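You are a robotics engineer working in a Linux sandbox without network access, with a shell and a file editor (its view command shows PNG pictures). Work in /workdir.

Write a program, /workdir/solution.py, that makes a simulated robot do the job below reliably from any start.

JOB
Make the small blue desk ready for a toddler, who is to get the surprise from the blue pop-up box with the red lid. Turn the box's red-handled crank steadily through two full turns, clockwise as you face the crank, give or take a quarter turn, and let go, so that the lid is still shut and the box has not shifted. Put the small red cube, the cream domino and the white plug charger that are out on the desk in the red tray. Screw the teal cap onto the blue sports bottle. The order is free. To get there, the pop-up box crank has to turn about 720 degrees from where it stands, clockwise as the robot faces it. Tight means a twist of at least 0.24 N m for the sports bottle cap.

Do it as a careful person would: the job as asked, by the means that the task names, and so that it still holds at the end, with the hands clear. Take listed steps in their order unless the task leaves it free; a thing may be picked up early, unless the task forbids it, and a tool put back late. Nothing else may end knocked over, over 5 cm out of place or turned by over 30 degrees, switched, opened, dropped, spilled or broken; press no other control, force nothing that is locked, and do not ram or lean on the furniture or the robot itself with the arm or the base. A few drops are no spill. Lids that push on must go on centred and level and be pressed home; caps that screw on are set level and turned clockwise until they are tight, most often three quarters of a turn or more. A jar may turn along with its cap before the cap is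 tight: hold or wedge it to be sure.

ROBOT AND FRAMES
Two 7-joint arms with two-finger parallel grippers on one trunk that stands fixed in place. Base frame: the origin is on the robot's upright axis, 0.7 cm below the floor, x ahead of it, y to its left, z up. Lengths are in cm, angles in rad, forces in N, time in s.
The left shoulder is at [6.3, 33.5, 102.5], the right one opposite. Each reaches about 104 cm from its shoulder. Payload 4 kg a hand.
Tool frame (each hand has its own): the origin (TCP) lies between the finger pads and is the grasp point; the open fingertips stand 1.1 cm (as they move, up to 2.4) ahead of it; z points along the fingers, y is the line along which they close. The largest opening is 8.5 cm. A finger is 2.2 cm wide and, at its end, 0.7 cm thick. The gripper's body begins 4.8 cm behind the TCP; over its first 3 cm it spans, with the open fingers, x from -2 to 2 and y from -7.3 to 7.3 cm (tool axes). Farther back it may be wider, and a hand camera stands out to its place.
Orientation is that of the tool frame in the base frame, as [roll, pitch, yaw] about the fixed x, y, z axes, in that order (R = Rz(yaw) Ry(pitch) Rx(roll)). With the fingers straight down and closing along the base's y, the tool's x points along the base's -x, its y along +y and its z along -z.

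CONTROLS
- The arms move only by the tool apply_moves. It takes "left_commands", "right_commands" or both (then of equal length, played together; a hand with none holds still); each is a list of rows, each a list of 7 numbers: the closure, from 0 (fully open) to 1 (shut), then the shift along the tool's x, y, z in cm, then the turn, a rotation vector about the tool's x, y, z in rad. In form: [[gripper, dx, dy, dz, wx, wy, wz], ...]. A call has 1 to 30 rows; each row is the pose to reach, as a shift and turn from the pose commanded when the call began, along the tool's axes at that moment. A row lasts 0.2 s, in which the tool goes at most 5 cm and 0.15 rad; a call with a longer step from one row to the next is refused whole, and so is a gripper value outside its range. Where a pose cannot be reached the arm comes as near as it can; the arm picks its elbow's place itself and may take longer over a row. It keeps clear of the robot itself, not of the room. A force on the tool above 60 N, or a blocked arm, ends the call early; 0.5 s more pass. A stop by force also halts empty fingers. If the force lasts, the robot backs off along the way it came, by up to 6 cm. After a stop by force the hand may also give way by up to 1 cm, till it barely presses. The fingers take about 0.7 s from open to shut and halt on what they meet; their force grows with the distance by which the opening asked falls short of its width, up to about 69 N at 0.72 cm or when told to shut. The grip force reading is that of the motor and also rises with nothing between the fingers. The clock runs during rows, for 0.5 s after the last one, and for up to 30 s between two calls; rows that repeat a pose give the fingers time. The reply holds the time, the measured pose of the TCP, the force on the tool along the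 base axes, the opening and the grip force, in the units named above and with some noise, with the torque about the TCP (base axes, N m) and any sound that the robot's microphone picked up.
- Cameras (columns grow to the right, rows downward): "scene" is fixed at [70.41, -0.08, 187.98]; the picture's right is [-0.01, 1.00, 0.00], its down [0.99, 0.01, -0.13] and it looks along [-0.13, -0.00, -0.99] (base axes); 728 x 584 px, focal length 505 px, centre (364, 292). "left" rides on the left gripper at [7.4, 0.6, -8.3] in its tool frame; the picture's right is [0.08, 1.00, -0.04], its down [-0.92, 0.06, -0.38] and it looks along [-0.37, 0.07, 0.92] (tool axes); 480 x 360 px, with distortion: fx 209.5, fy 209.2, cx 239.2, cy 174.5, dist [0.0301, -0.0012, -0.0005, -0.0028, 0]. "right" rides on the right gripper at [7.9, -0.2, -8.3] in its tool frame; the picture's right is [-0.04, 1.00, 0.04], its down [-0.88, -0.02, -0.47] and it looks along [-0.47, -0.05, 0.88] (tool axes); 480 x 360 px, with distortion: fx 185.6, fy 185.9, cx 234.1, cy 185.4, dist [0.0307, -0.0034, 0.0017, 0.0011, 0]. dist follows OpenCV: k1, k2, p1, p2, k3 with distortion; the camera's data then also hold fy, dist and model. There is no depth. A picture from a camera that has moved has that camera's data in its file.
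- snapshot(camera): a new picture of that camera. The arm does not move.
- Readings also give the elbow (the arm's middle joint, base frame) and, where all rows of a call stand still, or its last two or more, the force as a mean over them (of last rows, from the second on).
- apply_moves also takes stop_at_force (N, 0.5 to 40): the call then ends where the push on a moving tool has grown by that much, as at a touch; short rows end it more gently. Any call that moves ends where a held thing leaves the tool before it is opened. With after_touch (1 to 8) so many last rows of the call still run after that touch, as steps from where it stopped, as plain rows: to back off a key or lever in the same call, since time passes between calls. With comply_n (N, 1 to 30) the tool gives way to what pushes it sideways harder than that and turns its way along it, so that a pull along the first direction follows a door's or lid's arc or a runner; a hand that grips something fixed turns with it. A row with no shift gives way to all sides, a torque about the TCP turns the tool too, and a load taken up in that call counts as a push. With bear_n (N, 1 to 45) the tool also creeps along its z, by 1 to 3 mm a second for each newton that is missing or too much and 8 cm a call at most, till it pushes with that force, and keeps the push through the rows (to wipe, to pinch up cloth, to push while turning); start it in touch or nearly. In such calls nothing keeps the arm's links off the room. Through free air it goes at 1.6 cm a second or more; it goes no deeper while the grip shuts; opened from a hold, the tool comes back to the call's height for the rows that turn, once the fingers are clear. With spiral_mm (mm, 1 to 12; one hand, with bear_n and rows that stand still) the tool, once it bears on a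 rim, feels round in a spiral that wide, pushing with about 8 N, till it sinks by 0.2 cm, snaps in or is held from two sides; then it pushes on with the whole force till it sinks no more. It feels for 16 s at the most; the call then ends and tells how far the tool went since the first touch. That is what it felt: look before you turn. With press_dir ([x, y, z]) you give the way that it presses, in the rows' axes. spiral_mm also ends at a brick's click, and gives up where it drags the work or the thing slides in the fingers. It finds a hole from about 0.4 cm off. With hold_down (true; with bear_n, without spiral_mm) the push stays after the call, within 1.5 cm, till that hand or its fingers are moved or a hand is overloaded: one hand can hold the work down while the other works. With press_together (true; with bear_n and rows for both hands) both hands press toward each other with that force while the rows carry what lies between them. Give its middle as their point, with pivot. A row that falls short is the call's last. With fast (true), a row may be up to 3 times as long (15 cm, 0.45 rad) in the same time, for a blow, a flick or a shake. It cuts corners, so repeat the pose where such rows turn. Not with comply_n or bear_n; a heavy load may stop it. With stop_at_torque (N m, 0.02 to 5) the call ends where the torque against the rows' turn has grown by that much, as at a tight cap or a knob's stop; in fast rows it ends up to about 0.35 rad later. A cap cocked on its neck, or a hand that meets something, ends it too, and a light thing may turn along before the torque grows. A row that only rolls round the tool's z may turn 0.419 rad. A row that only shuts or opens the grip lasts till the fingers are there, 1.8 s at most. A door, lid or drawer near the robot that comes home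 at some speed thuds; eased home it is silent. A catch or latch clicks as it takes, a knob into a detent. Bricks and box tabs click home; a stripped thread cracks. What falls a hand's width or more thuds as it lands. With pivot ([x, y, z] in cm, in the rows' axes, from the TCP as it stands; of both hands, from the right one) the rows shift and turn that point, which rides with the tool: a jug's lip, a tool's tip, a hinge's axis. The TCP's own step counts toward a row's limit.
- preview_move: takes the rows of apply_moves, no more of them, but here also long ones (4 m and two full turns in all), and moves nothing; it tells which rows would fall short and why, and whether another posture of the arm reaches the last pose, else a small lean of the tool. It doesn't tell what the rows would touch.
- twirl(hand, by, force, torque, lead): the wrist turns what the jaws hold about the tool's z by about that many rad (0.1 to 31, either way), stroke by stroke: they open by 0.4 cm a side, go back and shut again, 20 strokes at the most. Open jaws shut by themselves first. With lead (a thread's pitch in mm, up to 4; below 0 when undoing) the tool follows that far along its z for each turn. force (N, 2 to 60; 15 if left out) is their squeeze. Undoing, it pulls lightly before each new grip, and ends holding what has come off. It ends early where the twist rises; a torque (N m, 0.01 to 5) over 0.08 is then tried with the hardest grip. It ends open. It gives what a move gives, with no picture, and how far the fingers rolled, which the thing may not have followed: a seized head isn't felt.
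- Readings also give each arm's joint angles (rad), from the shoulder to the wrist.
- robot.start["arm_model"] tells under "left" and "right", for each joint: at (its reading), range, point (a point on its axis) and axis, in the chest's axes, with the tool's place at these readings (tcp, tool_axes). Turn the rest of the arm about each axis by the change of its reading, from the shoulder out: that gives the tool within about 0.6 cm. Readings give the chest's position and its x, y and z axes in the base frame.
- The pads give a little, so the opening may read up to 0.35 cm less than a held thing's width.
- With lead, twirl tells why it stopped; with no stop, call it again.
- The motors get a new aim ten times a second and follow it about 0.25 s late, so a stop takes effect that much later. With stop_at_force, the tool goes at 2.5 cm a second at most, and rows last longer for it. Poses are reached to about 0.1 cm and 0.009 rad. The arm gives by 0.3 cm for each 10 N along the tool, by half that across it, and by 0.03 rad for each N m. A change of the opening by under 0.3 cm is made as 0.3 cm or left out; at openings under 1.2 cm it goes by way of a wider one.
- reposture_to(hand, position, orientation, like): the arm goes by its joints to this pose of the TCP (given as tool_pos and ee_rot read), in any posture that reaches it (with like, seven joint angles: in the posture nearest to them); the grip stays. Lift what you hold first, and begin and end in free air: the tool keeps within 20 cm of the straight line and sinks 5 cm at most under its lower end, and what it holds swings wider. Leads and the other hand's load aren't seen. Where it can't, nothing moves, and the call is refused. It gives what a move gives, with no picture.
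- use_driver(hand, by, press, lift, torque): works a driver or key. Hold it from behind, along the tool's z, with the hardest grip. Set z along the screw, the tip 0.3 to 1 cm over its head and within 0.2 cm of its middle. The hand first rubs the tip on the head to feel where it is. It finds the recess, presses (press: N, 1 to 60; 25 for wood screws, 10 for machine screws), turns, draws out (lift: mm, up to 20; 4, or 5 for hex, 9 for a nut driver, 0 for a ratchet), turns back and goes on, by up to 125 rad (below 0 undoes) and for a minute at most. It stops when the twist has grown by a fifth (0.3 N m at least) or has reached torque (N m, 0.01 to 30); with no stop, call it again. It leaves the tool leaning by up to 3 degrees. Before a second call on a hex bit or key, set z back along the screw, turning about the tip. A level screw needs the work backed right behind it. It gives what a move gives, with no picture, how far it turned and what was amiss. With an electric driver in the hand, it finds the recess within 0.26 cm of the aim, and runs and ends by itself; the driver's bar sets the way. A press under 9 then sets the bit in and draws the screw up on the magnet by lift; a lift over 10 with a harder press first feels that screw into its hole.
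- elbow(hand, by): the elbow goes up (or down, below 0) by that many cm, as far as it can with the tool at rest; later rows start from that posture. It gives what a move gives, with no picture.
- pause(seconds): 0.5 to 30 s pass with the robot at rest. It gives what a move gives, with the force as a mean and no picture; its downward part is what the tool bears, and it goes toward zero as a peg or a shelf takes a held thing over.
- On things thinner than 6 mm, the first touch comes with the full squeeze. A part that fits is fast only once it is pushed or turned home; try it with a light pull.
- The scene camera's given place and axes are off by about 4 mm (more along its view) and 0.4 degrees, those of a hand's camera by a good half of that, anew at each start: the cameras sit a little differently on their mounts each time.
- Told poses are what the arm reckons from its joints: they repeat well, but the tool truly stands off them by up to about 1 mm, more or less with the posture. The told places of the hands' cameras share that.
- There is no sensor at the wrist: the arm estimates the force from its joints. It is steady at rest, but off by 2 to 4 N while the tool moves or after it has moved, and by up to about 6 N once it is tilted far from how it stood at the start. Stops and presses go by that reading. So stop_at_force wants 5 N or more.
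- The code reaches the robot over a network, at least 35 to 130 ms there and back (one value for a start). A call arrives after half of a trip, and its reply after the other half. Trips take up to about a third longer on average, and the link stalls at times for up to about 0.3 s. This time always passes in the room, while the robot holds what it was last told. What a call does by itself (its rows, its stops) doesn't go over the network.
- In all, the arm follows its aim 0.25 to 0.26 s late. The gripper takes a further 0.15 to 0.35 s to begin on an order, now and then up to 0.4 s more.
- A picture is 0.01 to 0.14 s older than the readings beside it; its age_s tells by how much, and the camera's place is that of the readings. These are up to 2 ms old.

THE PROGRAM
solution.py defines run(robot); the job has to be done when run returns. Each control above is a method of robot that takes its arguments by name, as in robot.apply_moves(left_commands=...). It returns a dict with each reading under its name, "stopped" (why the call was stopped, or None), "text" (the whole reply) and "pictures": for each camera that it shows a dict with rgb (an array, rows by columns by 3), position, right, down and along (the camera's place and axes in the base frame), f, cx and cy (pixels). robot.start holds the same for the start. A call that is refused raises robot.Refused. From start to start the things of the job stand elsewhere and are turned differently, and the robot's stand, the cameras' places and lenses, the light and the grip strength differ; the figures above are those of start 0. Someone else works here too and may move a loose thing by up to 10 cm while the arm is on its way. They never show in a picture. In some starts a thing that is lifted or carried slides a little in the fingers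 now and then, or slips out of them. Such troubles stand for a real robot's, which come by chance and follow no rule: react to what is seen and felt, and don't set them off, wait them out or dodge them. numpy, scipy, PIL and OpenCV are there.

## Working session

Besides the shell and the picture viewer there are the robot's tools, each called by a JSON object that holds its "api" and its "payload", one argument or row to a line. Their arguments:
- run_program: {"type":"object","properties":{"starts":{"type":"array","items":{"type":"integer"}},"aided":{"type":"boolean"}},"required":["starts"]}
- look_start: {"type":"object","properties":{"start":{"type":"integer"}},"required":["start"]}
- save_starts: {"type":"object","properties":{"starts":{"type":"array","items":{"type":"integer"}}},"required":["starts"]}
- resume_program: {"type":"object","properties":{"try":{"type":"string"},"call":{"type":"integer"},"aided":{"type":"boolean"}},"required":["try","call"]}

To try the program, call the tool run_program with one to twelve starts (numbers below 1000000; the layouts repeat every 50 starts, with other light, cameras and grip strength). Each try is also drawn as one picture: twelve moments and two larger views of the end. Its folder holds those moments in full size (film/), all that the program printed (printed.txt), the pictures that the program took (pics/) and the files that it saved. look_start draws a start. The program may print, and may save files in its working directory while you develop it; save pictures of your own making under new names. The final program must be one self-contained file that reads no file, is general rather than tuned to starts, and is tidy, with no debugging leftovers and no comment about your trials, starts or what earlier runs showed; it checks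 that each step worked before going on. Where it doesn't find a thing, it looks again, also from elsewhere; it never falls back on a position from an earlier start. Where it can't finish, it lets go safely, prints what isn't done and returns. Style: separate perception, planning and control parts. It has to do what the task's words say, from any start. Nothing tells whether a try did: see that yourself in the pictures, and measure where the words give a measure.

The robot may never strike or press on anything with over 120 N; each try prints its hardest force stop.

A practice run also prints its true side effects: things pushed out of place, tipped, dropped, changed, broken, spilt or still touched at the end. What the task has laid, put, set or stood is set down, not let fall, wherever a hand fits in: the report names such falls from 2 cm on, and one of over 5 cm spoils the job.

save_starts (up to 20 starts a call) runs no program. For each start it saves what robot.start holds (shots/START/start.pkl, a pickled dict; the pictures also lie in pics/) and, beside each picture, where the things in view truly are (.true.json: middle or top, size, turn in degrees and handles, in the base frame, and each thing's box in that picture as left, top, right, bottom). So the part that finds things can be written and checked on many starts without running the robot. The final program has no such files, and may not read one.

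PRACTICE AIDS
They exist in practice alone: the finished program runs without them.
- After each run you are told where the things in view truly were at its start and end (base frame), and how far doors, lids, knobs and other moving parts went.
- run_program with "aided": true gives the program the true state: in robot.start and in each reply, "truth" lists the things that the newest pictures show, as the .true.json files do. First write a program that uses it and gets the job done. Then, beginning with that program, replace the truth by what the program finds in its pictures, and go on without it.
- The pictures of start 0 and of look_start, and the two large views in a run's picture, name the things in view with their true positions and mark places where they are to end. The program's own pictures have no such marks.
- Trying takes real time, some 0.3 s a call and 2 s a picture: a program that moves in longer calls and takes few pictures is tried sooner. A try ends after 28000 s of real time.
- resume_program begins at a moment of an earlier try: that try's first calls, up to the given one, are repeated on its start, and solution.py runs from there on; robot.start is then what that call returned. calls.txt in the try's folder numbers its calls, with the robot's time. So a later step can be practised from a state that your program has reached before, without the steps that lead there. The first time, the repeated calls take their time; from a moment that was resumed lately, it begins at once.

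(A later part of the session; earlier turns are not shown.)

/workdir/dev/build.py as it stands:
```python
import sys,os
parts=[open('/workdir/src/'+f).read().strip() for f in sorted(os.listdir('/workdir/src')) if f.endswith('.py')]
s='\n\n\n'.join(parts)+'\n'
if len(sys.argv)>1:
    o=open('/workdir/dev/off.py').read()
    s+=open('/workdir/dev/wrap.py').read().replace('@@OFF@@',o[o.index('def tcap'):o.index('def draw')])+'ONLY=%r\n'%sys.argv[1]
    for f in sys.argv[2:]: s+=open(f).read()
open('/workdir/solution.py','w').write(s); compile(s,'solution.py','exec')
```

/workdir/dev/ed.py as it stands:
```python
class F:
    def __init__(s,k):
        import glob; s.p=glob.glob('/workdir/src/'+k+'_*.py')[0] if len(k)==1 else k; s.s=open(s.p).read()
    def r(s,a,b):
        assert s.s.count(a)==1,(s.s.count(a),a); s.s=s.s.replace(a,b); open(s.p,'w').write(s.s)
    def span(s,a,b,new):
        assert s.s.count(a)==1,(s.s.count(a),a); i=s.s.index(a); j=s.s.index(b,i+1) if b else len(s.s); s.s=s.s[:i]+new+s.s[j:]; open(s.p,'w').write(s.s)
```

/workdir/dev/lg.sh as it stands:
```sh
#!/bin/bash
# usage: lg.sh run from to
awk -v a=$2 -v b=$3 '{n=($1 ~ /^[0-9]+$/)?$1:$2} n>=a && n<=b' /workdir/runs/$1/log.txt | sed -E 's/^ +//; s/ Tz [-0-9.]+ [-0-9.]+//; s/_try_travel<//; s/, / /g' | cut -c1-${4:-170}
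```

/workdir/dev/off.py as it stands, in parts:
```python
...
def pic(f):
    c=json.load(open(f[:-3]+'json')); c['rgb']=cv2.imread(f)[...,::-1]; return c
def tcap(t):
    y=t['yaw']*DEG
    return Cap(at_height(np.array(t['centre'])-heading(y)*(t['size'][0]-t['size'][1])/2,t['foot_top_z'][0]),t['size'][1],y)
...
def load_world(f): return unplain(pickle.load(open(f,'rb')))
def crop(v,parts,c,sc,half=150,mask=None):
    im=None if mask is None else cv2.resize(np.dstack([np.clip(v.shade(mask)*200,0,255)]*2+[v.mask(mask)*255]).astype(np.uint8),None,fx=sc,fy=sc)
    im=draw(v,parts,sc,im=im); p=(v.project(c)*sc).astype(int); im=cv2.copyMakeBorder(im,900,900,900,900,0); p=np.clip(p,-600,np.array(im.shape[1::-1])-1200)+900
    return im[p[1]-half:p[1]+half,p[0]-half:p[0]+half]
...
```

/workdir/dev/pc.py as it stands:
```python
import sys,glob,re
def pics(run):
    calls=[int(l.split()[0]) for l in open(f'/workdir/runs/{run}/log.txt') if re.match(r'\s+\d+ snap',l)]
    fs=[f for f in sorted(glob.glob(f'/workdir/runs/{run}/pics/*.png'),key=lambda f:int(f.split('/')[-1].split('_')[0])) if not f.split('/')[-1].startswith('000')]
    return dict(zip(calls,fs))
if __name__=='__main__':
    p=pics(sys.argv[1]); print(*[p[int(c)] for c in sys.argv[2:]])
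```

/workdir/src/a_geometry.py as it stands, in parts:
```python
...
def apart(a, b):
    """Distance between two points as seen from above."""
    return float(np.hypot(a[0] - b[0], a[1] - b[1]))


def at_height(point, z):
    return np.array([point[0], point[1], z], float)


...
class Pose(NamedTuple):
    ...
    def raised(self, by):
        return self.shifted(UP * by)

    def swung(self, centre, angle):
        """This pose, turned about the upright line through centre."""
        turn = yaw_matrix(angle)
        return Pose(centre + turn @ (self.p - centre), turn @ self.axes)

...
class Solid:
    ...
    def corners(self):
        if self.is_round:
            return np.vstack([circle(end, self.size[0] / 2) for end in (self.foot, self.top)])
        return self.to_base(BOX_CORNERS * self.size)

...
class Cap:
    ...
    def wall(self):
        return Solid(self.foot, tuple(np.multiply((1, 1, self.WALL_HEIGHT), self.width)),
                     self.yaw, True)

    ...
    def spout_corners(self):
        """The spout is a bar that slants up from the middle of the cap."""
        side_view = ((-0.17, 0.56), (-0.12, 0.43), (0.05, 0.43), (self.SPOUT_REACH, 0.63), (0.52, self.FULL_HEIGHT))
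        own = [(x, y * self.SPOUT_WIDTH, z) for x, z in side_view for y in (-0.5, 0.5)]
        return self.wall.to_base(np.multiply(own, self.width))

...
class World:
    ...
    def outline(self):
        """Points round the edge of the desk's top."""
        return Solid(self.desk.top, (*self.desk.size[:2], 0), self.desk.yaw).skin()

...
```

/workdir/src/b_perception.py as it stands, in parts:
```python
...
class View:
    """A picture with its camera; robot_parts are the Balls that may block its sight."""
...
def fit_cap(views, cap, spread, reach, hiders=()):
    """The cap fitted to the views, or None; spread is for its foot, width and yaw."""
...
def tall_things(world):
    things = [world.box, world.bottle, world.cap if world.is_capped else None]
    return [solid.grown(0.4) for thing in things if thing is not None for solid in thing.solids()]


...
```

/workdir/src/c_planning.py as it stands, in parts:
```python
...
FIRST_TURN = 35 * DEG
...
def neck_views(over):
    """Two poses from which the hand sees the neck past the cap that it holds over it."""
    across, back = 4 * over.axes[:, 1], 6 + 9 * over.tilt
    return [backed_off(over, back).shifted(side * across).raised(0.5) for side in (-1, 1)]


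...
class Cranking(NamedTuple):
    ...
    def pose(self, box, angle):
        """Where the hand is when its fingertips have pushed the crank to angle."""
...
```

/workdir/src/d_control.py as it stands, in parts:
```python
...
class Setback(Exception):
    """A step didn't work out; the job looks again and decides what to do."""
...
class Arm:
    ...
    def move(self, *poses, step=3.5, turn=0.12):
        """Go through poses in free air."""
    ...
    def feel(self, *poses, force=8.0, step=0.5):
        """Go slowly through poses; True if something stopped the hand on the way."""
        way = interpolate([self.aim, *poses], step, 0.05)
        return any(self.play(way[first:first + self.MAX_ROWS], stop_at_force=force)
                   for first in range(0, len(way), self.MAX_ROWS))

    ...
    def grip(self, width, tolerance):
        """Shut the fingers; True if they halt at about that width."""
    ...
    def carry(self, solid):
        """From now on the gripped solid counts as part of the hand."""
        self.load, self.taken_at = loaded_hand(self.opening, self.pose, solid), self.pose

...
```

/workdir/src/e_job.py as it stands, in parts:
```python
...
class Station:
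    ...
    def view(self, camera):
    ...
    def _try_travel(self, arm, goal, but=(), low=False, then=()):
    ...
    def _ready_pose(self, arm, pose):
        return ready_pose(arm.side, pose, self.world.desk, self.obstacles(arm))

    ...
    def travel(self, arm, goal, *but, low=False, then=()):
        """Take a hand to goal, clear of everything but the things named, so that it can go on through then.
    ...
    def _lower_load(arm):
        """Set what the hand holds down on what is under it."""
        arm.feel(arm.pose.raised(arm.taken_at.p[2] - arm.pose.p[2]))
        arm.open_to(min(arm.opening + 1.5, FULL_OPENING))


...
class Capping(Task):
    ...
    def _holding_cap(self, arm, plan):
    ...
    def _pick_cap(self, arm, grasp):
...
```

```bash
cd /workdir && sed -n 330,643p src/b_perception.py; cat dev/off.py; python3 dev/pc.py 024_start0 331 396
```

```text
    for view, shift in zip(views, shifts):
        view.centre = view.centre + shift
    return box


def find_desk(views, box):
    """The blue top on which the box stands: where a top of the desk's proportions covers most blue."""
    level, cell = box.body.foot[2], 0.5
    size = np.multiply(DESK_SHAPE, level)
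    best = (-1.0,)
    for yaw in box.yaw + np.arange(-12, 13, 2) * DEG:
        grid = level_grid(Solid(box.body.foot, (*2 * size[:2], 0), yaw), level, cell)
        votes = [view.sample(view.mask("blue"), view.project(grid)) for view in views]
        blue = (np.sum(votes, axis=0) / np.maximum(np.sum([view.sees(grid) for view in views], axis=0), 2)) ** 2
        cover = ndimage.uniform_filter(blue, (size[:2] / cell).astype(int), mode="constant")
        if cover.max() > best[0]:
            best = (cover.max(), grid[cover > 0.995 * cover.max()].mean(axis=0), yaw)
    return Solid(at_height(best[1], 0), tuple(size), best[2])


# --- The bottle and its cap --------------------------------------------------

def fit_bottle(views, bottle, spread, reach, hiders=()):
    """The bottle fitted to the views, or None; spread is for its foot and its height."""
    def make(v):
        return Bottle(v[:3] + UP * v[3], v[3])

    def model(v):
        neck, body = make(v).neck, make(v).body
        return [neck.corners(), np.vstack([body.corners(), circle(neck.foot, 0.53 * neck.size[0])])]

    values, support, _ = fit_outline(views, "cyan", model, [*bottle.foot, bottle.height], spread, reach, hiders)
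    return make(values) if support > 0.45 else None


def find_bottle(views, world, height=None):
    """The bottle where it stands on the desk, or None; its height may be known already.

    From above its cap may hide it, so the views from the hands are also asked alone.
    """
    edge, hiders = world.box.edge, [world.box.body.grown(0.5)]
    grid = level_grid(world.desk, world.level, 0.5)
    height, doubt = (1.9 * edge, 1.5) if height is None else (height, 0.001)
    for asked in (views, [view for view in views if view.on_hand]):
        cyan = np.ones(grid.shape[:2], bool)
        for share in (0.85, 1.1, 1.35):
            agreed, count = coloured(asked, "cyan", grid + UP * share * edge, hiders)
            cyan &= agreed & (count > 1)
        for _, patch in patches(cyan, grid, 5)[:2]:
            guess = Bottle(patch.foot + UP * height, height)
            bottle = fit_bottle(asked, guess, (2, 2, 0.001, doubt), 1.8, hiders)
            if bottle is not None:
                return bottle
    return None


def fit_neck(views, bottle, hiders):
    """The bottle with its mouth measured in close views, or None."""
    def neck(v):
        return Bottle(v[:3], v[3]).neck

    def model(v):
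        shoulder_ring = circle(neck(v).foot, 0.54 * neck(v).size[0])
        return [neck(v).corners(), np.vstack([Bottle(v[:3], v[3]).body.corners(), shoulder_ring])]

    values, support, _ = fit_outline(views, "cyan", model, [*bottle.mouth, bottle.height],
                                     (0.6, 0.6, 0.6, 0.3), 1.0, hiders)
    return Bottle(values[:3], values[2] - bottle.foot[2]) if support > 0.45 else None


def is_mouth_bare(views, bottle):
    """Whether the top of the neck is about as light as the bottle's body; the cap is much darker."""
    rings = [circle(middle, 0.3 * bottle.neck.size[0]) for middle in (bottle.mouth - UP * 0.8, bottle.body.middle)]
    shares = []
    for view in views:
        if view.on_hand and view.sees(np.vstack(rings)).mean() > 0.9:
            top, body = (view.sample(view.rgb[..., 1], view.project(ring)) for ring in rings)
            shares.append(np.median(top) / (np.percentile(body, 75) + 1))
    if not shares:
        return np.median(views[0].sample(views[0].rgb[..., 1], views[0].project(rings[0]))) > 100
    return np.mean(shares) > 0.62


def fit_cap(views, cap, spread, reach, hiders=()):
    """The cap fitted to the views, or None; spread is for its foot, width and yaw."""
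    def make(v):
        return Cap(v[:3], *v[3:])

    values, support, _ = fit_outline(views, "teal", lambda v: [make(v).wall.corners(), make(v).spout_corners()],
                                     [*cap.foot, cap.width, cap.yaw], spread, reach, hiders)
    return make(values) if support > 0.4 else None


def spout_direction(views, cap):
    """The yaw at which the spout's outline lies best on edges in the pictures."""
    yaws = np.arange(0, 360, 5) * DEG
    scores = np.zeros(len(yaws))
    for view in views:
        green = np.log(view.rgb[..., 1] + 10)
        slopes = [ndimage.gaussian_filter(green, 0.8, order=order) for order in ((0, 1), (1, 0))]
        for index, yaw in enumerate(yaws):
            hull = cv2.convexHull(view.project(replace(cap, yaw=yaw).spout_corners()).astype(np.float32))[:, 0]
            for a, b in zip(hull, np.roll(hull, -1, axis=0)):
                normal = (b - a)[::-1] * (1, -1)
                lines = (np.linspace(a, b, 12)
                         + np.arange(-1.5, 1.6, 0.75)[:, None, None] * normal / (np.linalg.norm(normal) + 1e-6))
                across = sum(view.sample(slope, lines) * part for slope, part in zip(slopes, normal))
                scores[index] += np.abs((across * view.sample(view.clear, lines)).mean(axis=1)).max()
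    return yaws[scores.argmax()]


def tall_things(world):
    things = [world.box, world.bottle, world.cap if world.is_capped else None]
    return [solid.grown(0.4) for thing in things if thing is not None for solid in thing.solids()]


def find_cap(views, world, area):
    """The cap where it stands within an area of the desk, or None; it is the greenest wide patch."""
    width = Cap.WIDTH_PER_BOTTLE * world.bottle.height if world.bottle else 0.5 * world.box.edge
    grid, hiders = level_grid(area, world.level + 0.3 * width), tall_things(world)
    teal = np.min([np.where(view.sees(grid, hiders), view.sample(view.mask("teal"), view.project(grid)), np.inf)
                   for view in views], axis=0)
    teal[np.isinf(teal) | (world.desk.flat_distance(grid) > 2)] = 0
    teal = ndimage.grey_opening(ndimage.grey_closing(teal, 5), int(0.4 * width / CELL))
    for size, patch in patches(teal > max(0.55 * teal.max(), 0.08), grid, 0.25 * width ** 2):
        if size < 2 * width ** 2:
            cap = Cap(at_height(patch.foot, world.level), width, 0.0)
            for reach in (1.0, 0.4):
                cap = cap and fit_cap(views, replace(cap, yaw=spout_direction(views, cap)),
                                      (1, 1, 0.1, 0.1, 0.05), reach, hiders)
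            if cap is not None:
                return cap
    return None


# --- The tray and the small things -------------------------------------------

def fit_tray(views, world, outer, reach, size_spread):
    def make(v):
        return Solid(at_height(v, world.level), tuple(v[3:]), v[2])

    def model(v):
        rim = make(v)
        rounded = [circle((u * (v[3] / 2 - 1.2), w * (v[4] / 2 - 1.2), z), radius, count=12)
                   for u, w in product((-1, 1), (-1, 1))
                   for z, radius in ((0.3, 0.8), (v[5] - 0.2, 1.2))]
        return [rim.to_base(np.vstack(rounded))]

    values, support, _ = fit_outline(views, "red", model, [*outer.foot[:2], outer.yaw, *outer.size],
                                     (1.5, 1.5, 0.15, 2 * size_spread, size_spread, 0.1), reach, tall_things(world))
    return Tray(make(values)) if support > 0.55 else None


def find_tray(views, world):
    grid = level_grid(world.desk.grown(7), world.level + 1.5)
    red = coloured(views, "red", grid, tall_things(world))[0]
    for _, patch in patches(red, grid, 50)[:1]:
        length = 1.35 * world.box.edge
        return fit_tray(views, world, replace(patch, size=(length, 0.555 * length, 0.14 * length)), 1.5, 0.5)
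    return None


def overlap(views, colour, body, hiders):
    """How well the picture of a block covers just the pixels of that colour around it."""
    both = either = 0
    for view in views:
        if view.sees(body.skin(), hiders).mean() > 0.6:
            mask = view.mask(colour) > 0
            inside, near = (view.silhouette(each.corners()) & (view.clear > 0) for each in (body, body.grown(0.8)))
            both += (mask & inside).sum()
            either += ((mask & near) | inside).sum()
    return both / max(either, 1)


def fit_block(views, colour, body, hiders, size_spread):
    """The block fitted to the views and how good the fit is, from 0 to 1."""
    def make(v):
        return Solid(at_height(v, body.foot[2]), tuple(np.multiply(body.size, v[3])), v[2])

    values, support, _ = fit_outline(views, colour, lambda v: [make(v).rounded_corners(0.15 * min(body.size))],
                                     [*body.foot[:2], body.yaw, 1.0], (1, 1, 0.4, size_spread), 0.7, hiders)
    return make(values), support * overlap(views, colour, make(values), hiders)


def pin_evidence(views, body, pins):
    """How much brighter the desk is where a plug's two pins would be than between and beside them."""
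    length, width, height = body.size
    evidence = []
    for view in views:
        own = [[(length / 2 + out * pins, across * width, height / 2) for out in (0.5, 0.65, 0.8)]
               for across in np.linspace(-0.6, 0.6, 25)]
        line = view.sample(view.shade("white"), view.project(body.to_base(own))).mean(axis=1)
        evidence.append(min(line[3:12].max(), line[13:22].max()) - max(line[9:16].min(), min(line[0], line[-1])))
    return max(evidence)


def fit_item(views, world, name, patch):
    """A small thing of that name fitted to a patch, on whichever face it lies, with a score."""
    length, width, height = np.multiply(ITEM_SHAPES[name], world.box.edge)
    faces = [((length, width, height), 1.0)]
    if name != "cube":
        faces += [((length, height, width), 0.9), ((width, height, length), 0.85)]
    colour, hiders, fits = ITEM_COLOURS[name], tall_things(world), []
    for size, likelihood in faces:
        for turn in np.arange(0, 90 if name == "cube" else 180, 30) * DEG:
            body, score = fit_block(views, colour, Solid(patch.foot, size, patch.yaw + turn), hiders, 0.03)
            if name == "charger" and size[0] == length:
                pins = PIN_LENGTH * world.box.edge
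                for each in (body, replace(body, yaw=body.yaw + np.pi)):
                    bonus = np.clip(pin_evidence(views, each, pins), 0, 0.3)
                    fits.append((likelihood * score * (1 + bonus), Item(name, each, pins)))
            else:
                fits.append((likelihood * score, Item(name, body)))
        if max(score for score, _ in fits) > 0.75:
            break
    return max(fits, key=lambda each: each[0])


def find_items(views, world, area, names):
    """The named small things within an area of the desk, by their colours."""
    fits = []
    for colour in {ITEM_COLOURS[name] for name in names}:
        grid = level_grid(area, world.level + (1.4 if colour == "red" else 0.7))
        mask = coloured(views, colour, grid, tall_things(world) + [each.grown(0.3) for each in world.clutter[:1]])[0]
        if colour == "red" and world.tray is not None:
            mask &= coloured(views, colour, grid, tall_things(world) + [world.tray.outer.grown(0.35)])[0]
        found = patches(mask & (world.desk.flat_distance(grid) < 1.5), grid, 2.0)[:8]
        # At the desk's edge a thing may run into a floor of its own colour.
        found += [(size, patch) for size, patch in patches(mask & (world.desk.flat_distance(grid) < -1.5), grid, 2.0)[:8]
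                  if all(apart(patch.foot, other.foot) > 0.5 for _, other in found)]
        for size, patch in found:
            if size > 60 or world.desk.flat_distance(patch.foot) > 0:
                continue
            in_tray = world.tray is not None and world.tray.inner.flat_distance(patch.foot) < 0
            patch.foot[2] = world.level + Tray.FLOOR * in_tray
            fits += [fit_item(views, world, name, patch) for name in names if ITEM_COLOURS[name] == colour]
    items = {}
    for score, item in sorted(fits, key=lambda each: -each[0]):
        is_taken = any(apart(item.body.foot, each.body.foot) < 1.8 for each in items.values())
        if score > 0.3 and item.name not in items and not is_taken:
            items[item.name] = item
    return items


def red_lightness(view, tray):
    """How light the red in a view is; all other colours count as the tray's floor."""
    lightness, is_red = np.log(view.rgb[..., 0] + 10), view.mask("red") > 0
    floor = lightness[is_red & view.silhouette(tray.inner.corners())]
    return np.where(is_red, lightness, np.median(floor) if floor.size else 0)


def find_cube_in_tray(views, world):
    """Red on red, the cube shows as a light square with shade all round it."""
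    edge, inner = ITEM_SHAPES["cube"][0] * world.box.edge, world.tray.inner
    tops = level_grid(inner.grown(-0.45 * edge), inner.foot[2] + edge).reshape(-1, 1, 1, 3)
    reds = [red_lightness(view, world.tray) for view in views]
    best = (0.1, None)
    for yaw in np.arange(0, 90, 10) * DEG:
        outwards = np.array([heading(yaw + quarter * np.pi / 2) for quarter in range(4)])[:, None]
        rims = tops + edge * (outwards / 2 + np.linspace(-0.35, 0.35, 5)[:, None] * np.roll(outwards, 1, axis=0))
        contrast = weight = 0.0
        for view, red in zip(views, reds):
            inside, outside = (view.sample(red, view.project(rims + by * outwards)) for by in (-0.35, 0.35))
            seen = view.sees(rims, tall_things(world)) * view.focal[0] / np.linalg.norm(view.eye - inner.foot)
            contrast = contrast + (seen * np.clip(inside - outside, -0.3, 0.3)).sum(axis=2)
            weight = weight + seen.sum(axis=2)
        scores = (contrast / (weight + 1)).min(axis=1)
        if scores.max() > best[0]:
            best = (scores.max(), Item("cube", Solid(tops[scores.argmax(), 0, 0] - UP * edge, (edge,) * 3, yaw)))
    return best[1]


def follow_item(views, world, item):
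    """The item measured anew where it is expected, or None if it isn't there."""
    body, score = fit_block(views, ITEM_COLOURS[item.name], item.body, tall_things(world), 0.03)
    return replace(item, body=body) if score > 0.3 else None


def find_router(views, world):
    """The large white thing on the desk and the room that its aerials take at its back."""
    grid = level_grid(world.desk, world.level + 2.5, 0.5)
    for _, patch in patches(coloured(views, "white", grid, tall_things(world))[0], grid, 70)[:1]:
        body = Solid(at_height(patch.foot, world.level), (*patch.size[:2], 0.33 * world.box.edge), patch.yaw)
        own = world.desk.to_own(body.corners())
        back = world.desk.to_base((own[:, 0].max() + 1, own[:, 1].mean(), world.level))
        return [body, Solid(back, (4, np.ptp(own[:, 1]), 1.45 * world.box.edge), world.desk.yaw)]
    return []


def survey(views, known=None):
    """All things on the desk from views all round, the scene's first; None without the box.

    The desk and the bottle's height are taken over from what is known.
    """
    box = find_box(views)
    if box is None:
        return None
    world = World(known.desk if known else find_desk(views, box), box)
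    for view in views:
        view.desk_outline = world.outline()
    world.bottle = find_bottle(views, world, known.bottle.height if known and known.bottle else None)
    if world.bottle is None or is_mouth_bare(views, world.bottle):
        world.cap = find_cap(views, world, world.desk.grown(1))
    else:
        cap = Cap.fitting(world.bottle)
        world.cap = replace(cap, yaw=spout_direction(views, cap))
    world.clutter = find_router(views, world)
    world.tray = find_tray(views, world)
    world.items = find_items(views, world, world.desk.grown(2), ITEM_NAMES)
    if "cube" not in world.items and world.tray is not None:
        cube = find_cube_in_tray(views, world)
        if cube is not None:
            world.items["cube"] = cube
    return world
import sys,json,glob,time,os
exec('\n'.join(open('/workdir/src/'+f).read() for f in sorted(os.listdir('/workdir/src')) if f.endswith('.py')))
np.set_printoptions(precision=2,suppress=True,linewidth=200)
def pic(f):
    c=json.load(open(f[:-3]+'json')); c['rgb']=cv2.imread(f)[...,::-1]; return c
def tcap(t):
    y=t['yaw']*DEG
    return Cap(at_height(np.array(t['centre'])-heading(y)*(t['size'][0]-t['size'][1])/2,t['foot_top_z'][0]),t['size'][1],y)
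NAMES={'cube':'cube block','domino':'domino','charger':'plug charger'}
def f1(*a): return ' '.join('%.1f'%x for x in np.hstack(a))
def errors(w,T):
    o=[]
    L=T.get('pop-up box lid'); C=T.get('pop-up box crank')
    o.append('lev '+f1(w.level-T['domino tray']['foot_top_z'][0]))
    if L: o.append('lid '+f1(w.box.lid_top-L['centre']))
    if C: o.append('hdl '+f1(w.box.handle-C['handles'][0],(w.box.yaw-bearing(C['axis']))/DEG))
    t=T.get('sports bottle')
    if t: o.append('bot '+(f1(w.bottle.mouth-at_height(t['centre'],t['foot_top_z'][1])) if w.bottle else 'NONE'))
    t=T.get('sports bottle cap')
    if t: o.append('cap '+(f1((w.cap.foot-tcap(t).foot)[:2])+' %d'%(wrap(w.cap.yaw-tcap(t).yaw)/DEG) if w.cap else 'NONE'))
    t=T['domino tray']
    o.append('tray '+(f1((w.tray.outer.foot-t['centre'])[:2],w.tray.outer.size[0]-t['size'][0],wrap(2*(w.tray.outer.yaw-t['yaw']*DEG))/2/DEG) if w.tray else 'NONE'))
    for n,k in (('cube',4),('domino',2),('charger',1)):
        t=T.get(NAMES[n]); i=w.items.get(n)
        if t: o.append(n[:3]+' '+(f1((i.whole.foot-t['centre'])[:2],i.whole.size[2]-t['size'][2])+' %d'%(wrap(k*(i.body.yaw-t['yaw']*DEG))/k/DEG) if i else 'NONE'))
    return '|'.join(o)
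def draw(v,parts,sc=1,col=(0,255,255),im=None):
    if im is None: im=cv2.resize(v.rgb[...,::-1].astype(np.uint8),None,fx=sc,fy=sc,interpolation=cv2.INTER_CUBIC)
    for P in parts:
        h=cv2.convexHull((((v.project(P)+.5)*sc-.5)*8).astype(np.int32)); cv2.polylines(im,[h],True,col,1,cv2.LINE_AA,3)
    return im
import pickle
def unplain(x):
    if isinstance(x,tuple) and len(x)==3 and isinstance(x[0],str) and x[0]=='@': return globals()[x[1]](**{k:unplain(v) for k,v in x[2].items()})
    if isinstance(x,dict): return {k:unplain(v) for k,v in x.items()}
    if isinstance(x,list): return [unplain(v) for v in x]
    return x
def load_world(f): return unplain(pickle.load(open(f,'rb')))
def crop(v,parts,c,sc,half=150,mask=None):
    im=None if mask is None else cv2.resize(np.dstack([np.clip(v.shade(mask)*200,0,255)]*2+[v.mask(mask)*255]).astype(np.uint8),None,fx=sc,fy=sc)
    im=draw(v,parts,sc,im=im); p=(v.project(c)*sc).astype(int); im=cv2.copyMakeBorder(im,900,900,900,900,0); p=np.clip(p,-600,np.array(im.shape[1::-1])-1200)+900
    return im[p[1]-half:p[1]+half,p[0]-half:p[0]+half]
def grid_of(ims,n):
    ims=ims+[ims[0]*0]*(-len(ims)%n); return np.vstack([np.hstack(ims[i:i+n]) for i in range(0,len(ims),n)])
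/workdir/runs/024_start0/pics/373_left.png /workdir/runs/024_start0/pics/440_left.png
```

```bash
cd /workdir && cat > /tmp/t1.py <<'E'
exec(open('/workdir/dev/off.py').read())
R='/workdir/runs/024_start0/'
w=load_world(R+'world318.pkl'); T=json.load(open(R+'truth318.json'))
print(T['sports bottle cap'],w.cap)
v=View(pic(R+'pics/373_left.png')); v.desk_outline=w.outline()
c=tcap(T['sports bottle cap'])
cv2.imwrite('v/a.png',np.hstack([crop(v,[c.wall.corners(),c.spout_corners()],c.foot,3,300),crop(v,[w.cap.wall.corners()],c.foot,3,300,'teal')]))
E
python3 /tmp/t1.py; dev/lg.sh 024_start0 325 333 | cut -c1-200
```

```text
{'name': 'sports bottle cap', 'centre': [82.9, -19.2, 105.0], 'size': [7.6, 7.0, 5.7], 'yaw': -11.0, 'tilt': 0, 'foot_top_z': [102.1, 107.9]} Cap(foot=array([ 83.32, -19.35, 101.66]), width=np.float64(6.9013454087577735), yaw=np.float64(6.1086523819801535))
325 R move<reach_round_bottle<reach_round_bottle<_ t 639.4 [82.79 -19.15 89.85] F [0.2 1.6 -2.8] w 8.48 0.1  
# 325 reach_round az 22 tilt 86 1 bot 0.2 0.0 -0.4
326 R grip<_holding_bottle<__enter__<enter_context t 641.6 [82.85 -19.16 89.86] F [-0.1 1.7 -1.4] w 7.56 67.0  
327 R pressing_down<__enter__<_holding_bottle<__en t 643.8 [83.04 -19.09 89.88] F [-1.5 1.0 14.8] w 7.56 66.8  
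328 L reposture<travel<_pick_cap<_holding_cap t 646.4 [55.0 16.84 126.34] F [-3.7 1.9 1.6] w 8.53 0.0 J 0.0 -0.1 0.0 1.8 -0.8 0.7 1.0 E 144 
330 L move<travel<_pick_cap t 650.4 [80.25 -17.04 110.37] F [-1.8 -0.3 2.3] w 8.53 0.1 J 0.7 0.9 0.2 0.9 -0.4 0.4 0.3 E 130 
331 snap left view<_pick_cap<_holding_cap<__enter__
!! 331 _pick_cap the cap isn't where it was
332 R pressing_down<__exit__<_holding_bottle<__exi t 651.4 [82.86 -19.14 89.91] F [0.7 2.5 0.4] w 7.56 66.6  
@ 333 sports bottle cap moved [-0.2 -0.1  0. ] tilt 0
333 R open_to<_holding_bottle<__exit__<__exit__ t 652.6 [82.83 -19.2 89.6] F [0.4 1.2 -1.4] w 8.53 0.1  
```

View /workdir/v/a.png

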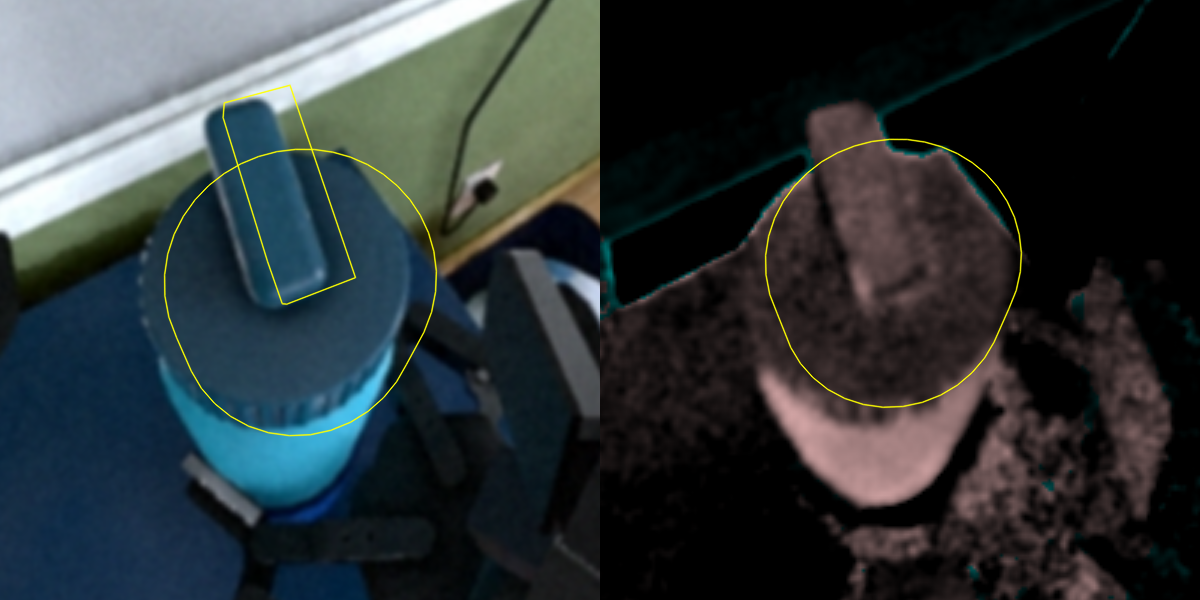

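```bash
cd /workdir && sed -n '/^7[4-9] /p;/^8[0-9] /p;/^9[0-9] /p;/^10[0-4] /p' runs/024_start13/log.txt | cut -c1-330
```

```text
(no output)
```

```bash
cd /workdir && awk '$1+0>=74 && $1+0<=104' runs/024_start13/log.txt | cut -c1-330; cat dev/lg.sh
```

```text
    74 R reposture<travel<_pick_cap<_holding_cap t 169.5 [45.01, -52.12, 127.76] F [-0.1, -1.0, 0.0] Tz 0.0 -0.33 w 8.48 0.0 J -0.3 -0.1 0.0 1.4 0.2 1.3 -0.4 E 144 
    76 R move<_try_travel<travel<_pick_cap t 172.8 [55.04, -49.09, 86.59] F [-0.5, -0.6, -0.3] Tz 0.12 -0.45 w 8.48 0.1 J 0.3 0.6 0.6 2.1 1.2 -0.0 -1.8 E 138 
    77 R raise_elbow<_try_travel<travel<_pick_cap t 173.7 [55.06, -49.1, 86.59] F [-0.8, -0.4, -0.5] Tz 0.13 -0.14 w 8.48 0.1 J 0.3 0.6 0.6 2.1 1.2 -0.0 -1.8 E 138 
    78 snap right view<_pick_cap<_holding_cap<__enter__
    79 R move<settle<_pick_cap t 174.5 [54.9, -49.13, 86.53] F [-0.9, 0.2, 0.2] Tz -0.08 -0.13 w 8.48 0.0  
    80 R feel<_pick_cap t 178.1 [57.64, -51.5, 80.1] F [0.1, 0.7, 0.3] Tz 0.11 -0.28 w 8.48 0.0  
    81 R grip<_pick_cap<_holding_cap t 180.0 [57.65, -51.53, 80.15] F [-1.2, -0.2, 3.2] Tz 0.05 -0.27 w 7.05 57.6  
    82 R move<_holding_cap<__enter__<enter_context t 182.0 [57.66, -51.61, 84.22] F [-0.7, 0.2, 0.6] Tz -0.02 -0.3 w 7.05 57.4  
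    84 R move<_try_travel<travel<_holding_cap t 185.9 [71.07, -23.88, 108.63] F [-1.3, -1.8, -0.7] Tz 0.08 -0.27 w 7.05 58.1 J 0.6 0.5 0.8 1.4 2.4 -0.9 -2.4 E 138 
    85 R raise_elbow<_try_travel<travel<_holding_cap< t 187.8 [71.06, -23.87, 108.65] F [-0.3, -1.4, -0.9] Tz 0.23 -0.31 w 7.05 58.0 J 0.3 0.4 0.3 1.4 2.8 -0.8 -2.7 E 140 
    87 R move<_try_travel<travel<_aim_cap t 188.6 [71.64, -24.1, 108.62] F [-0.2, -1.0, -1.2] Tz 0.08 -0.34 w 7.05 58.1 J 0.3 0.4 0.3 1.3 2.8 -0.8 -2.7 E 140 
    88 snap right view<_aim_cap<_set_cap
    90 R move<_try_travel<travel<_aim_cap t 190.1 [73.92, -31.84, 108.67] F [-0.7, -0.8, -0.2] Tz 0.06 -0.32 w 7.05 57.6 J 0.2 0.5 0.4 1.3 2.6 -0.9 -2.5 E 139 
    91 snap right view<_aim_cap<_set_cap
    92 R move<_engage t 192.8 [83.55, -24.62, 108.86] F [-1.5, -2.0, -0.6] Tz 0.14 -0.19 w 7.05 57.7  
    93 R move<settle<_engage t 193.6 [83.49, -24.78, 108.39] F [-1.3, -0.7, -0.3] Tz 0.11 -0.26 w 7.05 58.0  
    94 R move<settle<_engage t 194.3 [83.61, -24.62, 108.52] F [-1.8, -1.0, 0.0] Tz 0.11 -0.29 w 7.05 57.8  
    95 R move<settle<_engage t 195.1 [83.57, -24.73, 108.37] F [-1.2, -1.4, 0.1] Tz 0.25 -0.22 w 7.05 58.0  
    96 R feel<_engage t 197.6 [83.53, -24.69, 106.38] F [-0.6, 0.2, 0.2] Tz 0.01 -0.44 w 7.05 57.7  
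    97 R feel<_engage t 200.3 [83.79, -24.68, 106.1] F [-1.1, -1.4, -0.2] Tz 0.04 -0.45 w 7.05 57.8  STOP in row 11 (right hand): F by as mu
    98 R _engage<_set_cap t 203.5 [83.76, -24.55, 106.12] F [3.6, -2.9, 4.3] Tz 0.14 -0.31 w 7.05 58.1  
    98 SHORT right hand out of reach, approached as far as the arm can: row 12 (row 12: joint 7 at its end (1 is at the shoulder); short by 0.1 cm and 0.105 rad)
    99 R feel<_resists_pull<_engage t 204.9 [83.51, -24.22, 106.41] F [-1.0, -0.8, 1.4] Tz 0.06 -0.31 w 7.05 57.4  
    99 SHORT right hand out of reach, approached as far as the arm can: row 4 (row 4: joint 7 at its end (1 is at the shoulder); short by 0.3 cm and 0.0 rad)
    100 R move<_resists_pull<_engage t 207.0 [83.48, -24.18, 105.57] F [0.9, -0.9, 8.6] Tz 0.17 -0.16 w 7.05 58.2  
    101 R open_to<_set_cap t 208.6 [83.51, -24.15, 105.5] F [0.1, -0.4, 0.5] Tz 0.12 -0.33 w 8.53 0.1  
    102 R move<_set_cap t 210.9 [76.67, -22.69, 105.85] F [-0.5, -0.7, -0.2] Tz 0.0 -0.42 w 8.53 0.0  
    104 R move<_try_travel<travel<_screw t 215.2 [80.15, -30.49, 104.57] F [-2.1, -1.5, -1.5] Tz 0.0 -0.26 w 8.53 0.0 J 0.1 1.2 1.2 1.2 0.8 -1.9 -1.3 E 117 
#!/bin/bash
# usage: lg.sh run from to
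awk -v a=$2 -v b=$3 '{n=($1 ~ /^[0-9]+$/)?$1:$2} n>=a && n<=b' /workdir/runs/$1/log.txt | sed -E 's/^ +//; s/ Tz [-0-9.]+ [-0-9.]+//; s/_try_travel<//; s/, / /g' | cut -c1-${4:-170}
```

```bash
cd /workdir && cat > /tmp/e1.py <<'E'
exec(open('/workdir/dev/ed.py').read())
e=F('e')
e.r('''        With low, a load is kept near the desk. An empty hand takes a fitting posture high over
        the desk's front when it leaves its rest, and again if it can't get there otherwise.
''','''        With low, a load is kept near the desk. Otherwise the arm takes a fitting posture high over
        the desk's front when it leaves its rest, and again if it can't get there as it stands.
''')
e.r("        if arm.load is None and self._try_travel(arm, self._ready_pose(arm, arm.pose), but):","        if not low and self._try_travel(arm, self._ready_pose(arm, arm.pose), but):")
e.r('''        """The gripped thing is part of the hand for now; after a setback it is put back."""
        arm.carry(solid)
        try:
            yield
        except Setback:
            if arm.load is not None:
                self._put_back(arm, names)
            raise

    def _put_back(self, arm, names):
        if apart(arm.pose.p, arm.taken_at.p) > 1:
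            arm.move(arm.pose.raised(2), step=1.0)
            self.travel(arm, arm.taken_at.raised(2), *names, low=True)
        self._lower_load(arm)
''','''        """The gripped thing is part of the hand for now; after a setback it is put back.

        One that has slipped and was caught again by the closing fingers is set down on the spot.
        """
        arm.carry(solid)
        try:
            yield
        except Setback:
            if arm.load is not None and apart(arm.pose.p, arm.taken_at.p) > 1:
                arm.move(arm.pose.raised(2), step=1.0)
                self.travel(arm, arm.taken_at.raised(2), *names, low=True)
            if arm.is_gripping:
                self._lower_load(arm)
            raise
''')
e.r("self._holding_cap(arm, plan))","self._holding_cap(arm, plan, world.cap.foot))")
e.r('''    def _holding_cap(self, arm, plan):
        station = self.station
        self._pick_cap(arm, plan.grasp)
''','''    def _holding_cap(self, arm, plan, planned_foot):
        station = self.station
        self._pick_cap(arm, plan.grasp, planned_foot)
''')
e.r('''    def _pick_cap(self, arm, grasp):
        station, world = self.station, self.station.world
''','''    def _pick_cap(self, arm, grasp, planned_foot):
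        """Grip the cap; on the desk it gets a close look, on the bottle the other hand has measured its place."""
        station, world = self.station, self.station.world
''')
e.r('''        hiders = [] if world.is_capped else tall_things(world)
        seen = fit_cap([station.view(arm.side)], world.cap, (0.7, 0.7, 0.05, 0.1, 0.1), 0.9, hiders)
        if seen is None:
            raise Setback("the cap isn't where it was")
        shift, world.cap = at_height(seen.foot - world.cap.foot, 0), seen
''','''        if not world.is_capped:
            seen = fit_cap([station.view(arm.side)], world.cap, (0.7, 0.7, 0.05, 0.1, 0.1), 0.9, tall_things(world))
            if seen is None:
                raise Setback("the cap isn't where it was")
            world.cap = seen
        shift = at_height(world.cap.foot - planned_foot, 0)
''')
e.r("        if not arm.grip(seen.width, 0.5):","        if not arm.grip(world.cap.width, 0.5):")
e.r('''        arm.feel(start.raised(1.6), force=10.0, step=0.25)
        if arm.pose.p[2] > start.p[2] + 1.15:
''','''        if not arm.feel(start.raised(1.6), force=10.0, step=0.25) or arm.pose.p[2] > start.p[2] + 1.15:
''')
e.r('''            station.travel(arm, pose, "cap")
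''','''            station.travel(arm, pose, "cap", then=setting_way(over, world.bottle))
''')
e.r("        while self.turned < self.MOST_TURN:","        while self.turned < self.MOST_TURN + was_stuck * angle:")
e.r("most_attempts=6","most_attempts=9")
c=F('c')
c.r('''def capping_poses(''','''def setting_way(over, bottle):
    """The poses through which the cap goes down onto the neck and makes its first turn."""
    return [over, over.raised(-3), over.raised(-3).swung(bottle.mouth, -FIRST_TURN)]


def capping_poses(''')
c.r("neck_views(over) + [over, over.raised(-3), over.raised(-3).swung(bottle.mouth, -FIRST_TURN)]","neck_views(over) + setting_way(over, bottle)")
d=F('d')
d.r('''    @property
    def hand(self):''','''    @property
    def is_gripping(self):
        return self.closure == 1.0 and self.opening > 0.3

    @property
    def hand(self):''')
d.r('(self.opening < 0.3 or "left the tool"','(not self.is_gripping or "left the tool"')
E
python3 /tmp/e1.py; grep -h "_resists_pull" runs/02[2-4]*/log.txt | grep feel | cut -c1-200 | head -40
```

```text
    138 R feel<_resists_pull<_engage t 258.8 [88.94, -9.19, 91.04] F [3.9, -1.1, -3.2] Tz -0.19 -0.04 w 5.83 59.0  STOP in row 7 (right hand): F by as muc
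    134 R feel<_resists_pull<_engage t 261.7 [84.34, -18.92, 102.79] F [2.3, 2.3, -4.7] Tz -0.01 0.39 w 6.83 84.4  STOP in row 5 (right hand): F by as muc
    122 R feel<_resists_pull<_engage t 228.4 [79.96, -15.99, 90.57] F [0.7, -1.5, -0.9] Tz 0.0 -0.08 w 5.9 60.0  STOP in row 5 (right hand): F by as muc
    135 R feel<_resists_pull<_engage t 250.6 [86.71, -5.39, 92.33] F [5.0, -0.5, 0.4] Tz 0.16 0.29 w 6.16 75.6  STOP in row 7 (right hand): F by as muc
    148 R feel<_resists_pull<_engage t 312.9 [74.84, -32.69, 102.58] F [2.7, 0.2, -0.6] Tz 0.13 0.48 w 6.84 90.3  STOP in row 5 (right hand): F by as muc
    162 L feel<_resists_pull<_engage t 321.0 [86.69, -0.68, 90.11] F [3.4, -1.5, 0.0] Tz -0.35 0.03 w 6.12 84.8  STOP in row 7 (left hand): F by as much
    197 R feel<_resists_pull<_engage t 378.4 [75.1, -10.18, 91.37] F [-2.6, -2.3, -2.3] Tz 0.26 -0.12 w 6.12 41.8  STOP in row 4 (right hand): F by as muc
    199 L feel<_resists_pull<_engage t 444.4 [82.72, -18.0, 104.14] F [-1.5, -2.3, -4.7] Tz -0.22 -0.05 w 7.12 29.5  
    119 L feel<_resists_pull<_engage t 235.6 [84.93, 5.32, 91.96] F [-0.2, 0.9, -2.5] Tz -0.6 -0.03 w 6.32 90.8  STOP in row 7 (left hand): F by as much
    146 R feel<_resists_pull<_engage t 287.2 [79.09, -22.75, 101.43] F [-1.8, -0.5, -8.1] Tz 0.04 0.72 w 6.4 39.8  STOP in row 5 (right hand): F by as muc
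    136 R feel<_resists_pull<_engage t 273.8 [83.88, -12.6, 93.14] F [1.0, -1.4, 0.1] Tz 0.05 0.24 w 6.16 36.5  STOP in row 7 (right hand): F by as muc
    133 R feel<_resists_pull<_engage t 260.5 [76.61, -24.92, 105.29] F [1.7, -2.0, 0.8] Tz 0.27 -0.1 w 7.08 83.0  STOP in row 6 (right hand): F by as muc
    117 L feel<_resists_pull<_engage t 206.8 [71.02, -8.72, 94.25] F [2.8, -1.4, -1.3] Tz 0.14 0.12 w 6.33 58.5  STOP in row 7 (left hand): F by as much
    146 R feel<_resists_pull<_engage t 274.9 [85.55, -11.12, 92.61] F [3.6, 0.4, 0.1] Tz -0.1 -0.06 w 6.24 37.6  STOP in row 6 (right hand): F by as muc
    137 R feel<_resists_pull<_engage t 251.6 [83.38, -26.3, 104.77] F [-2.1, -2.0, -4.7] Tz -0.02 0.52 w 7.04 66.7  STOP in row 4 (right hand): F by as muc
    185 L feel<_resists_pull<_engage t 405.9 [83.01, -18.67, 104.05] F [-5.2, 3.2, -3.7] Tz -0.2 0.4 w 7.13 68.0  
    99 R feel<_resists_pull<_engage t 204.9 [83.51, -24.22, 106.41] F [-1.0, -0.8, 1.4] Tz 0.06 -0.31 w 7.05 57.4  
    352 R feel<_resists_pull<_set_cap t 566.3 [84.23, -24.31, 105.38] F [-2.4, -1.8, -2.7] Tz 0.01 -0.17 w 7.2 59.6  STOP in row 6 (right hand): F by as muc
    407 R feel<_resists_pull<_set_cap t 679.9 [84.18, -24.71, 105.49] F [1.0, -2.5, -1.6] Tz 0.16 -0.34 w 7.2 59.4  STOP in row 7 (right hand): F by as muc
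    84 L feel<_resists_pull<_engage t 181.5 [86.77, -0.77, 89.8] F [2.0, -1.0, -9.3] Tz -0.14 0.1 w 6.12 83.9  
    256 L feel<_resists_pull<_set_cap t 463.6 [87.21, -1.44, 91.18] F [1.0, -0.5, 0.3] Tz -0.19 0.01 w 6.05 83.8  
    270 L feel<_resists_pull<_engage t 492.9 [87.29, -1.4, 89.52] F [1.6, -0.9, -5.6] Tz -0.19 -0.02 w 6.05 83.8  STOP in row 7 (left hand): F by as much
    81 R feel<_resists_pull<_engage t 179.1 [68.61, -37.19, 103.04] F [-1.9, 1.5, -5.8] Tz -0.05 -0.19 w 7.0 32.9  STOP in row 4 (right hand): F by as muc
    248 R feel<_resists_pull<_set_cap t 457.1 [68.86, -37.67, 104.25] F [-2.3, 2.5, -0.4] Tz -0.52 -0.42 w 6.92 32.5  
    262 R feel<_resists_pull<_engage t 485.3 [68.65, -37.26, 102.55] F [-4.8, 2.0, -2.6] Tz -0.32 -0.28 w 6.92 32.4  STOP in row 5 (right hand): F by as muc
```

```bash
cd /workdir && grep -B1 SHORT runs/01[5-9]*/log.txt runs/02*/log.txt | cut -c1-250 | grep -v '^--' | head -40
```

```text
runs/023_start104/log.txt-    215 R open_to<_screw t 374.6 [76.81, -25.04, 104.38] F [1.8, -0.6, -1.6] Tz 0.33 -0.22 w 8.51 0.2  
runs/023_start104/log.txt:    215 SHORT right hand out of reach, approached as far as the arm can: row 1 (row 1: the arm can't take that pose from this posture; short by 0.0 cm and 0.052 rad)
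runs/023_start107/log.txt-    220 R open_to<_screw t 380.7 [85.93, -10.93, 90.91] F [0.3, 1.5, 0.2] Tz -0.22 -0.1 w 8.48 0.0  
runs/023_start107/log.txt:    220 SHORT right hand out of reach, approached as far as the arm can: row 1 (row 1: the arm can't take that pose from this posture; short by 0.0 cm and 0.052 rad)
runs/024_start13/log.txt-    98 R _engage<_set_cap t 203.5 [83.76, -24.55, 106.12] F [3.6, -2.9, 4.3] Tz 0.14 -0.31 w 7.05 58.1  
runs/024_start13/log.txt:    98 SHORT right hand out of reach, approached as far as the arm can: row 12 (row 12: joint 7 at its end (1 is at the shoulder); short by 0.1 cm and 0.105 rad)
runs/024_start13/log.txt-    99 R feel<_resists_pull<_engage t 204.9 [83.51, -24.22, 106.41] F [-1.0, -0.8, 1.4] Tz 0.06 -0.31 w 7.05 57.4  
runs/024_start13/log.txt:    99 SHORT right hand out of reach, approached as far as the arm can: row 4 (row 4: joint 7 at its end (1 is at the shoulder); short by 0.3 cm and 0.0 rad)
runs/024_start19/log.txt-    269 L _engage<_set_cap t 491.0 [87.3, -1.52, 89.53] F [0.9, -0.4, 4.4] Tz -0.18 -0.06 w 6.05 84.6  
runs/024_start19/log.txt:    269 SHORT left hand out of reach, approached as far as the arm can: row 12 (row 12: joint 7 at its end (1 is at the shoulder); short by 0.0 cm and 0.105 rad)
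runs/024_start19/log.txt-    271 L move<_resists_pull<_engage t 493.6 [87.28, -1.44, 89.52] F [2.3, -1.4, -4.9] Tz -0.35 0.04 w 6.05 84.4  
runs/024_start19/log.txt:    271 SHORT left hand out of reach, approached as far as the arm can: row 1 (row 1: joint 7 at its end (1 is at the shoulder); short by 0.1 cm and 0.087 rad)
```

```bash
cd /workdir && cat > /tmp/e2.py <<'E'
exec(open('/workdir/dev/ed.py').read())
e=F('e')
e.r('''        if not arm.feel(start.raised(1.6), force=10.0, step=0.25) or arm.pose.p[2] > start.p[2] + 1.15:
''','''        arm.feel(start.raised(1.6), force=10.0, step=0.25)
        if arm.pose.p[2] > start.p[2] + 1.15:
''')
E
python3 /tmp/e2.py; python3 dev/build.py dhucw; awk 'length>120{print FILENAME":"FNR": "length}' src/*.py; grep -n "^class BottleMoving" -A32 src/e_job.py
```

```text
src/b_perception.py:558: 121
src/c_planning.py:336: 122
338:class BottleMoving(Task):
339-    """Put the bottle back after it has been carried to where both hands reach it."""
340-    LIFT = 1.7
341-
342-    def __init__(self, station):
343-        super().__init__(station)
344-        self.home = None
345-
346-    def __str__(self):
347-        return "putting the bottle back"
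348-
349-    def is_done(self):
350-        if self.home is not None and self.is_in_sight() and apart(self.station.world.bottle.foot, self.home) < 2:
351-            self.home = None
352-        return self.home is None
353-
354-    def is_in_sight(self):
355-        return self.station.world.bottle is not None
356-
357-    def attempt(self):
358-        self.carry_to(self.home)
359-
360-    def carry_to(self, place):
361-        """Take the bottle by its top and carry it just over the desk."""
362-        station, world = self.station, self.station.world
363-        side, poses = self.choose([carry for _, track in bottle_tracks(world, place)
364-                                   for carry in bottle_carries(world, track)])
365-        arm = station.arms[side]
366-        reach_round_bottle(station, arm, *poses)
367-        top, height = world.cap.wall if world.is_capped else world.bottle.neck, arm.pose.p[2]
368-        if self.home is None:
369-            self.home = world.bottle.foot
370-        try:
```

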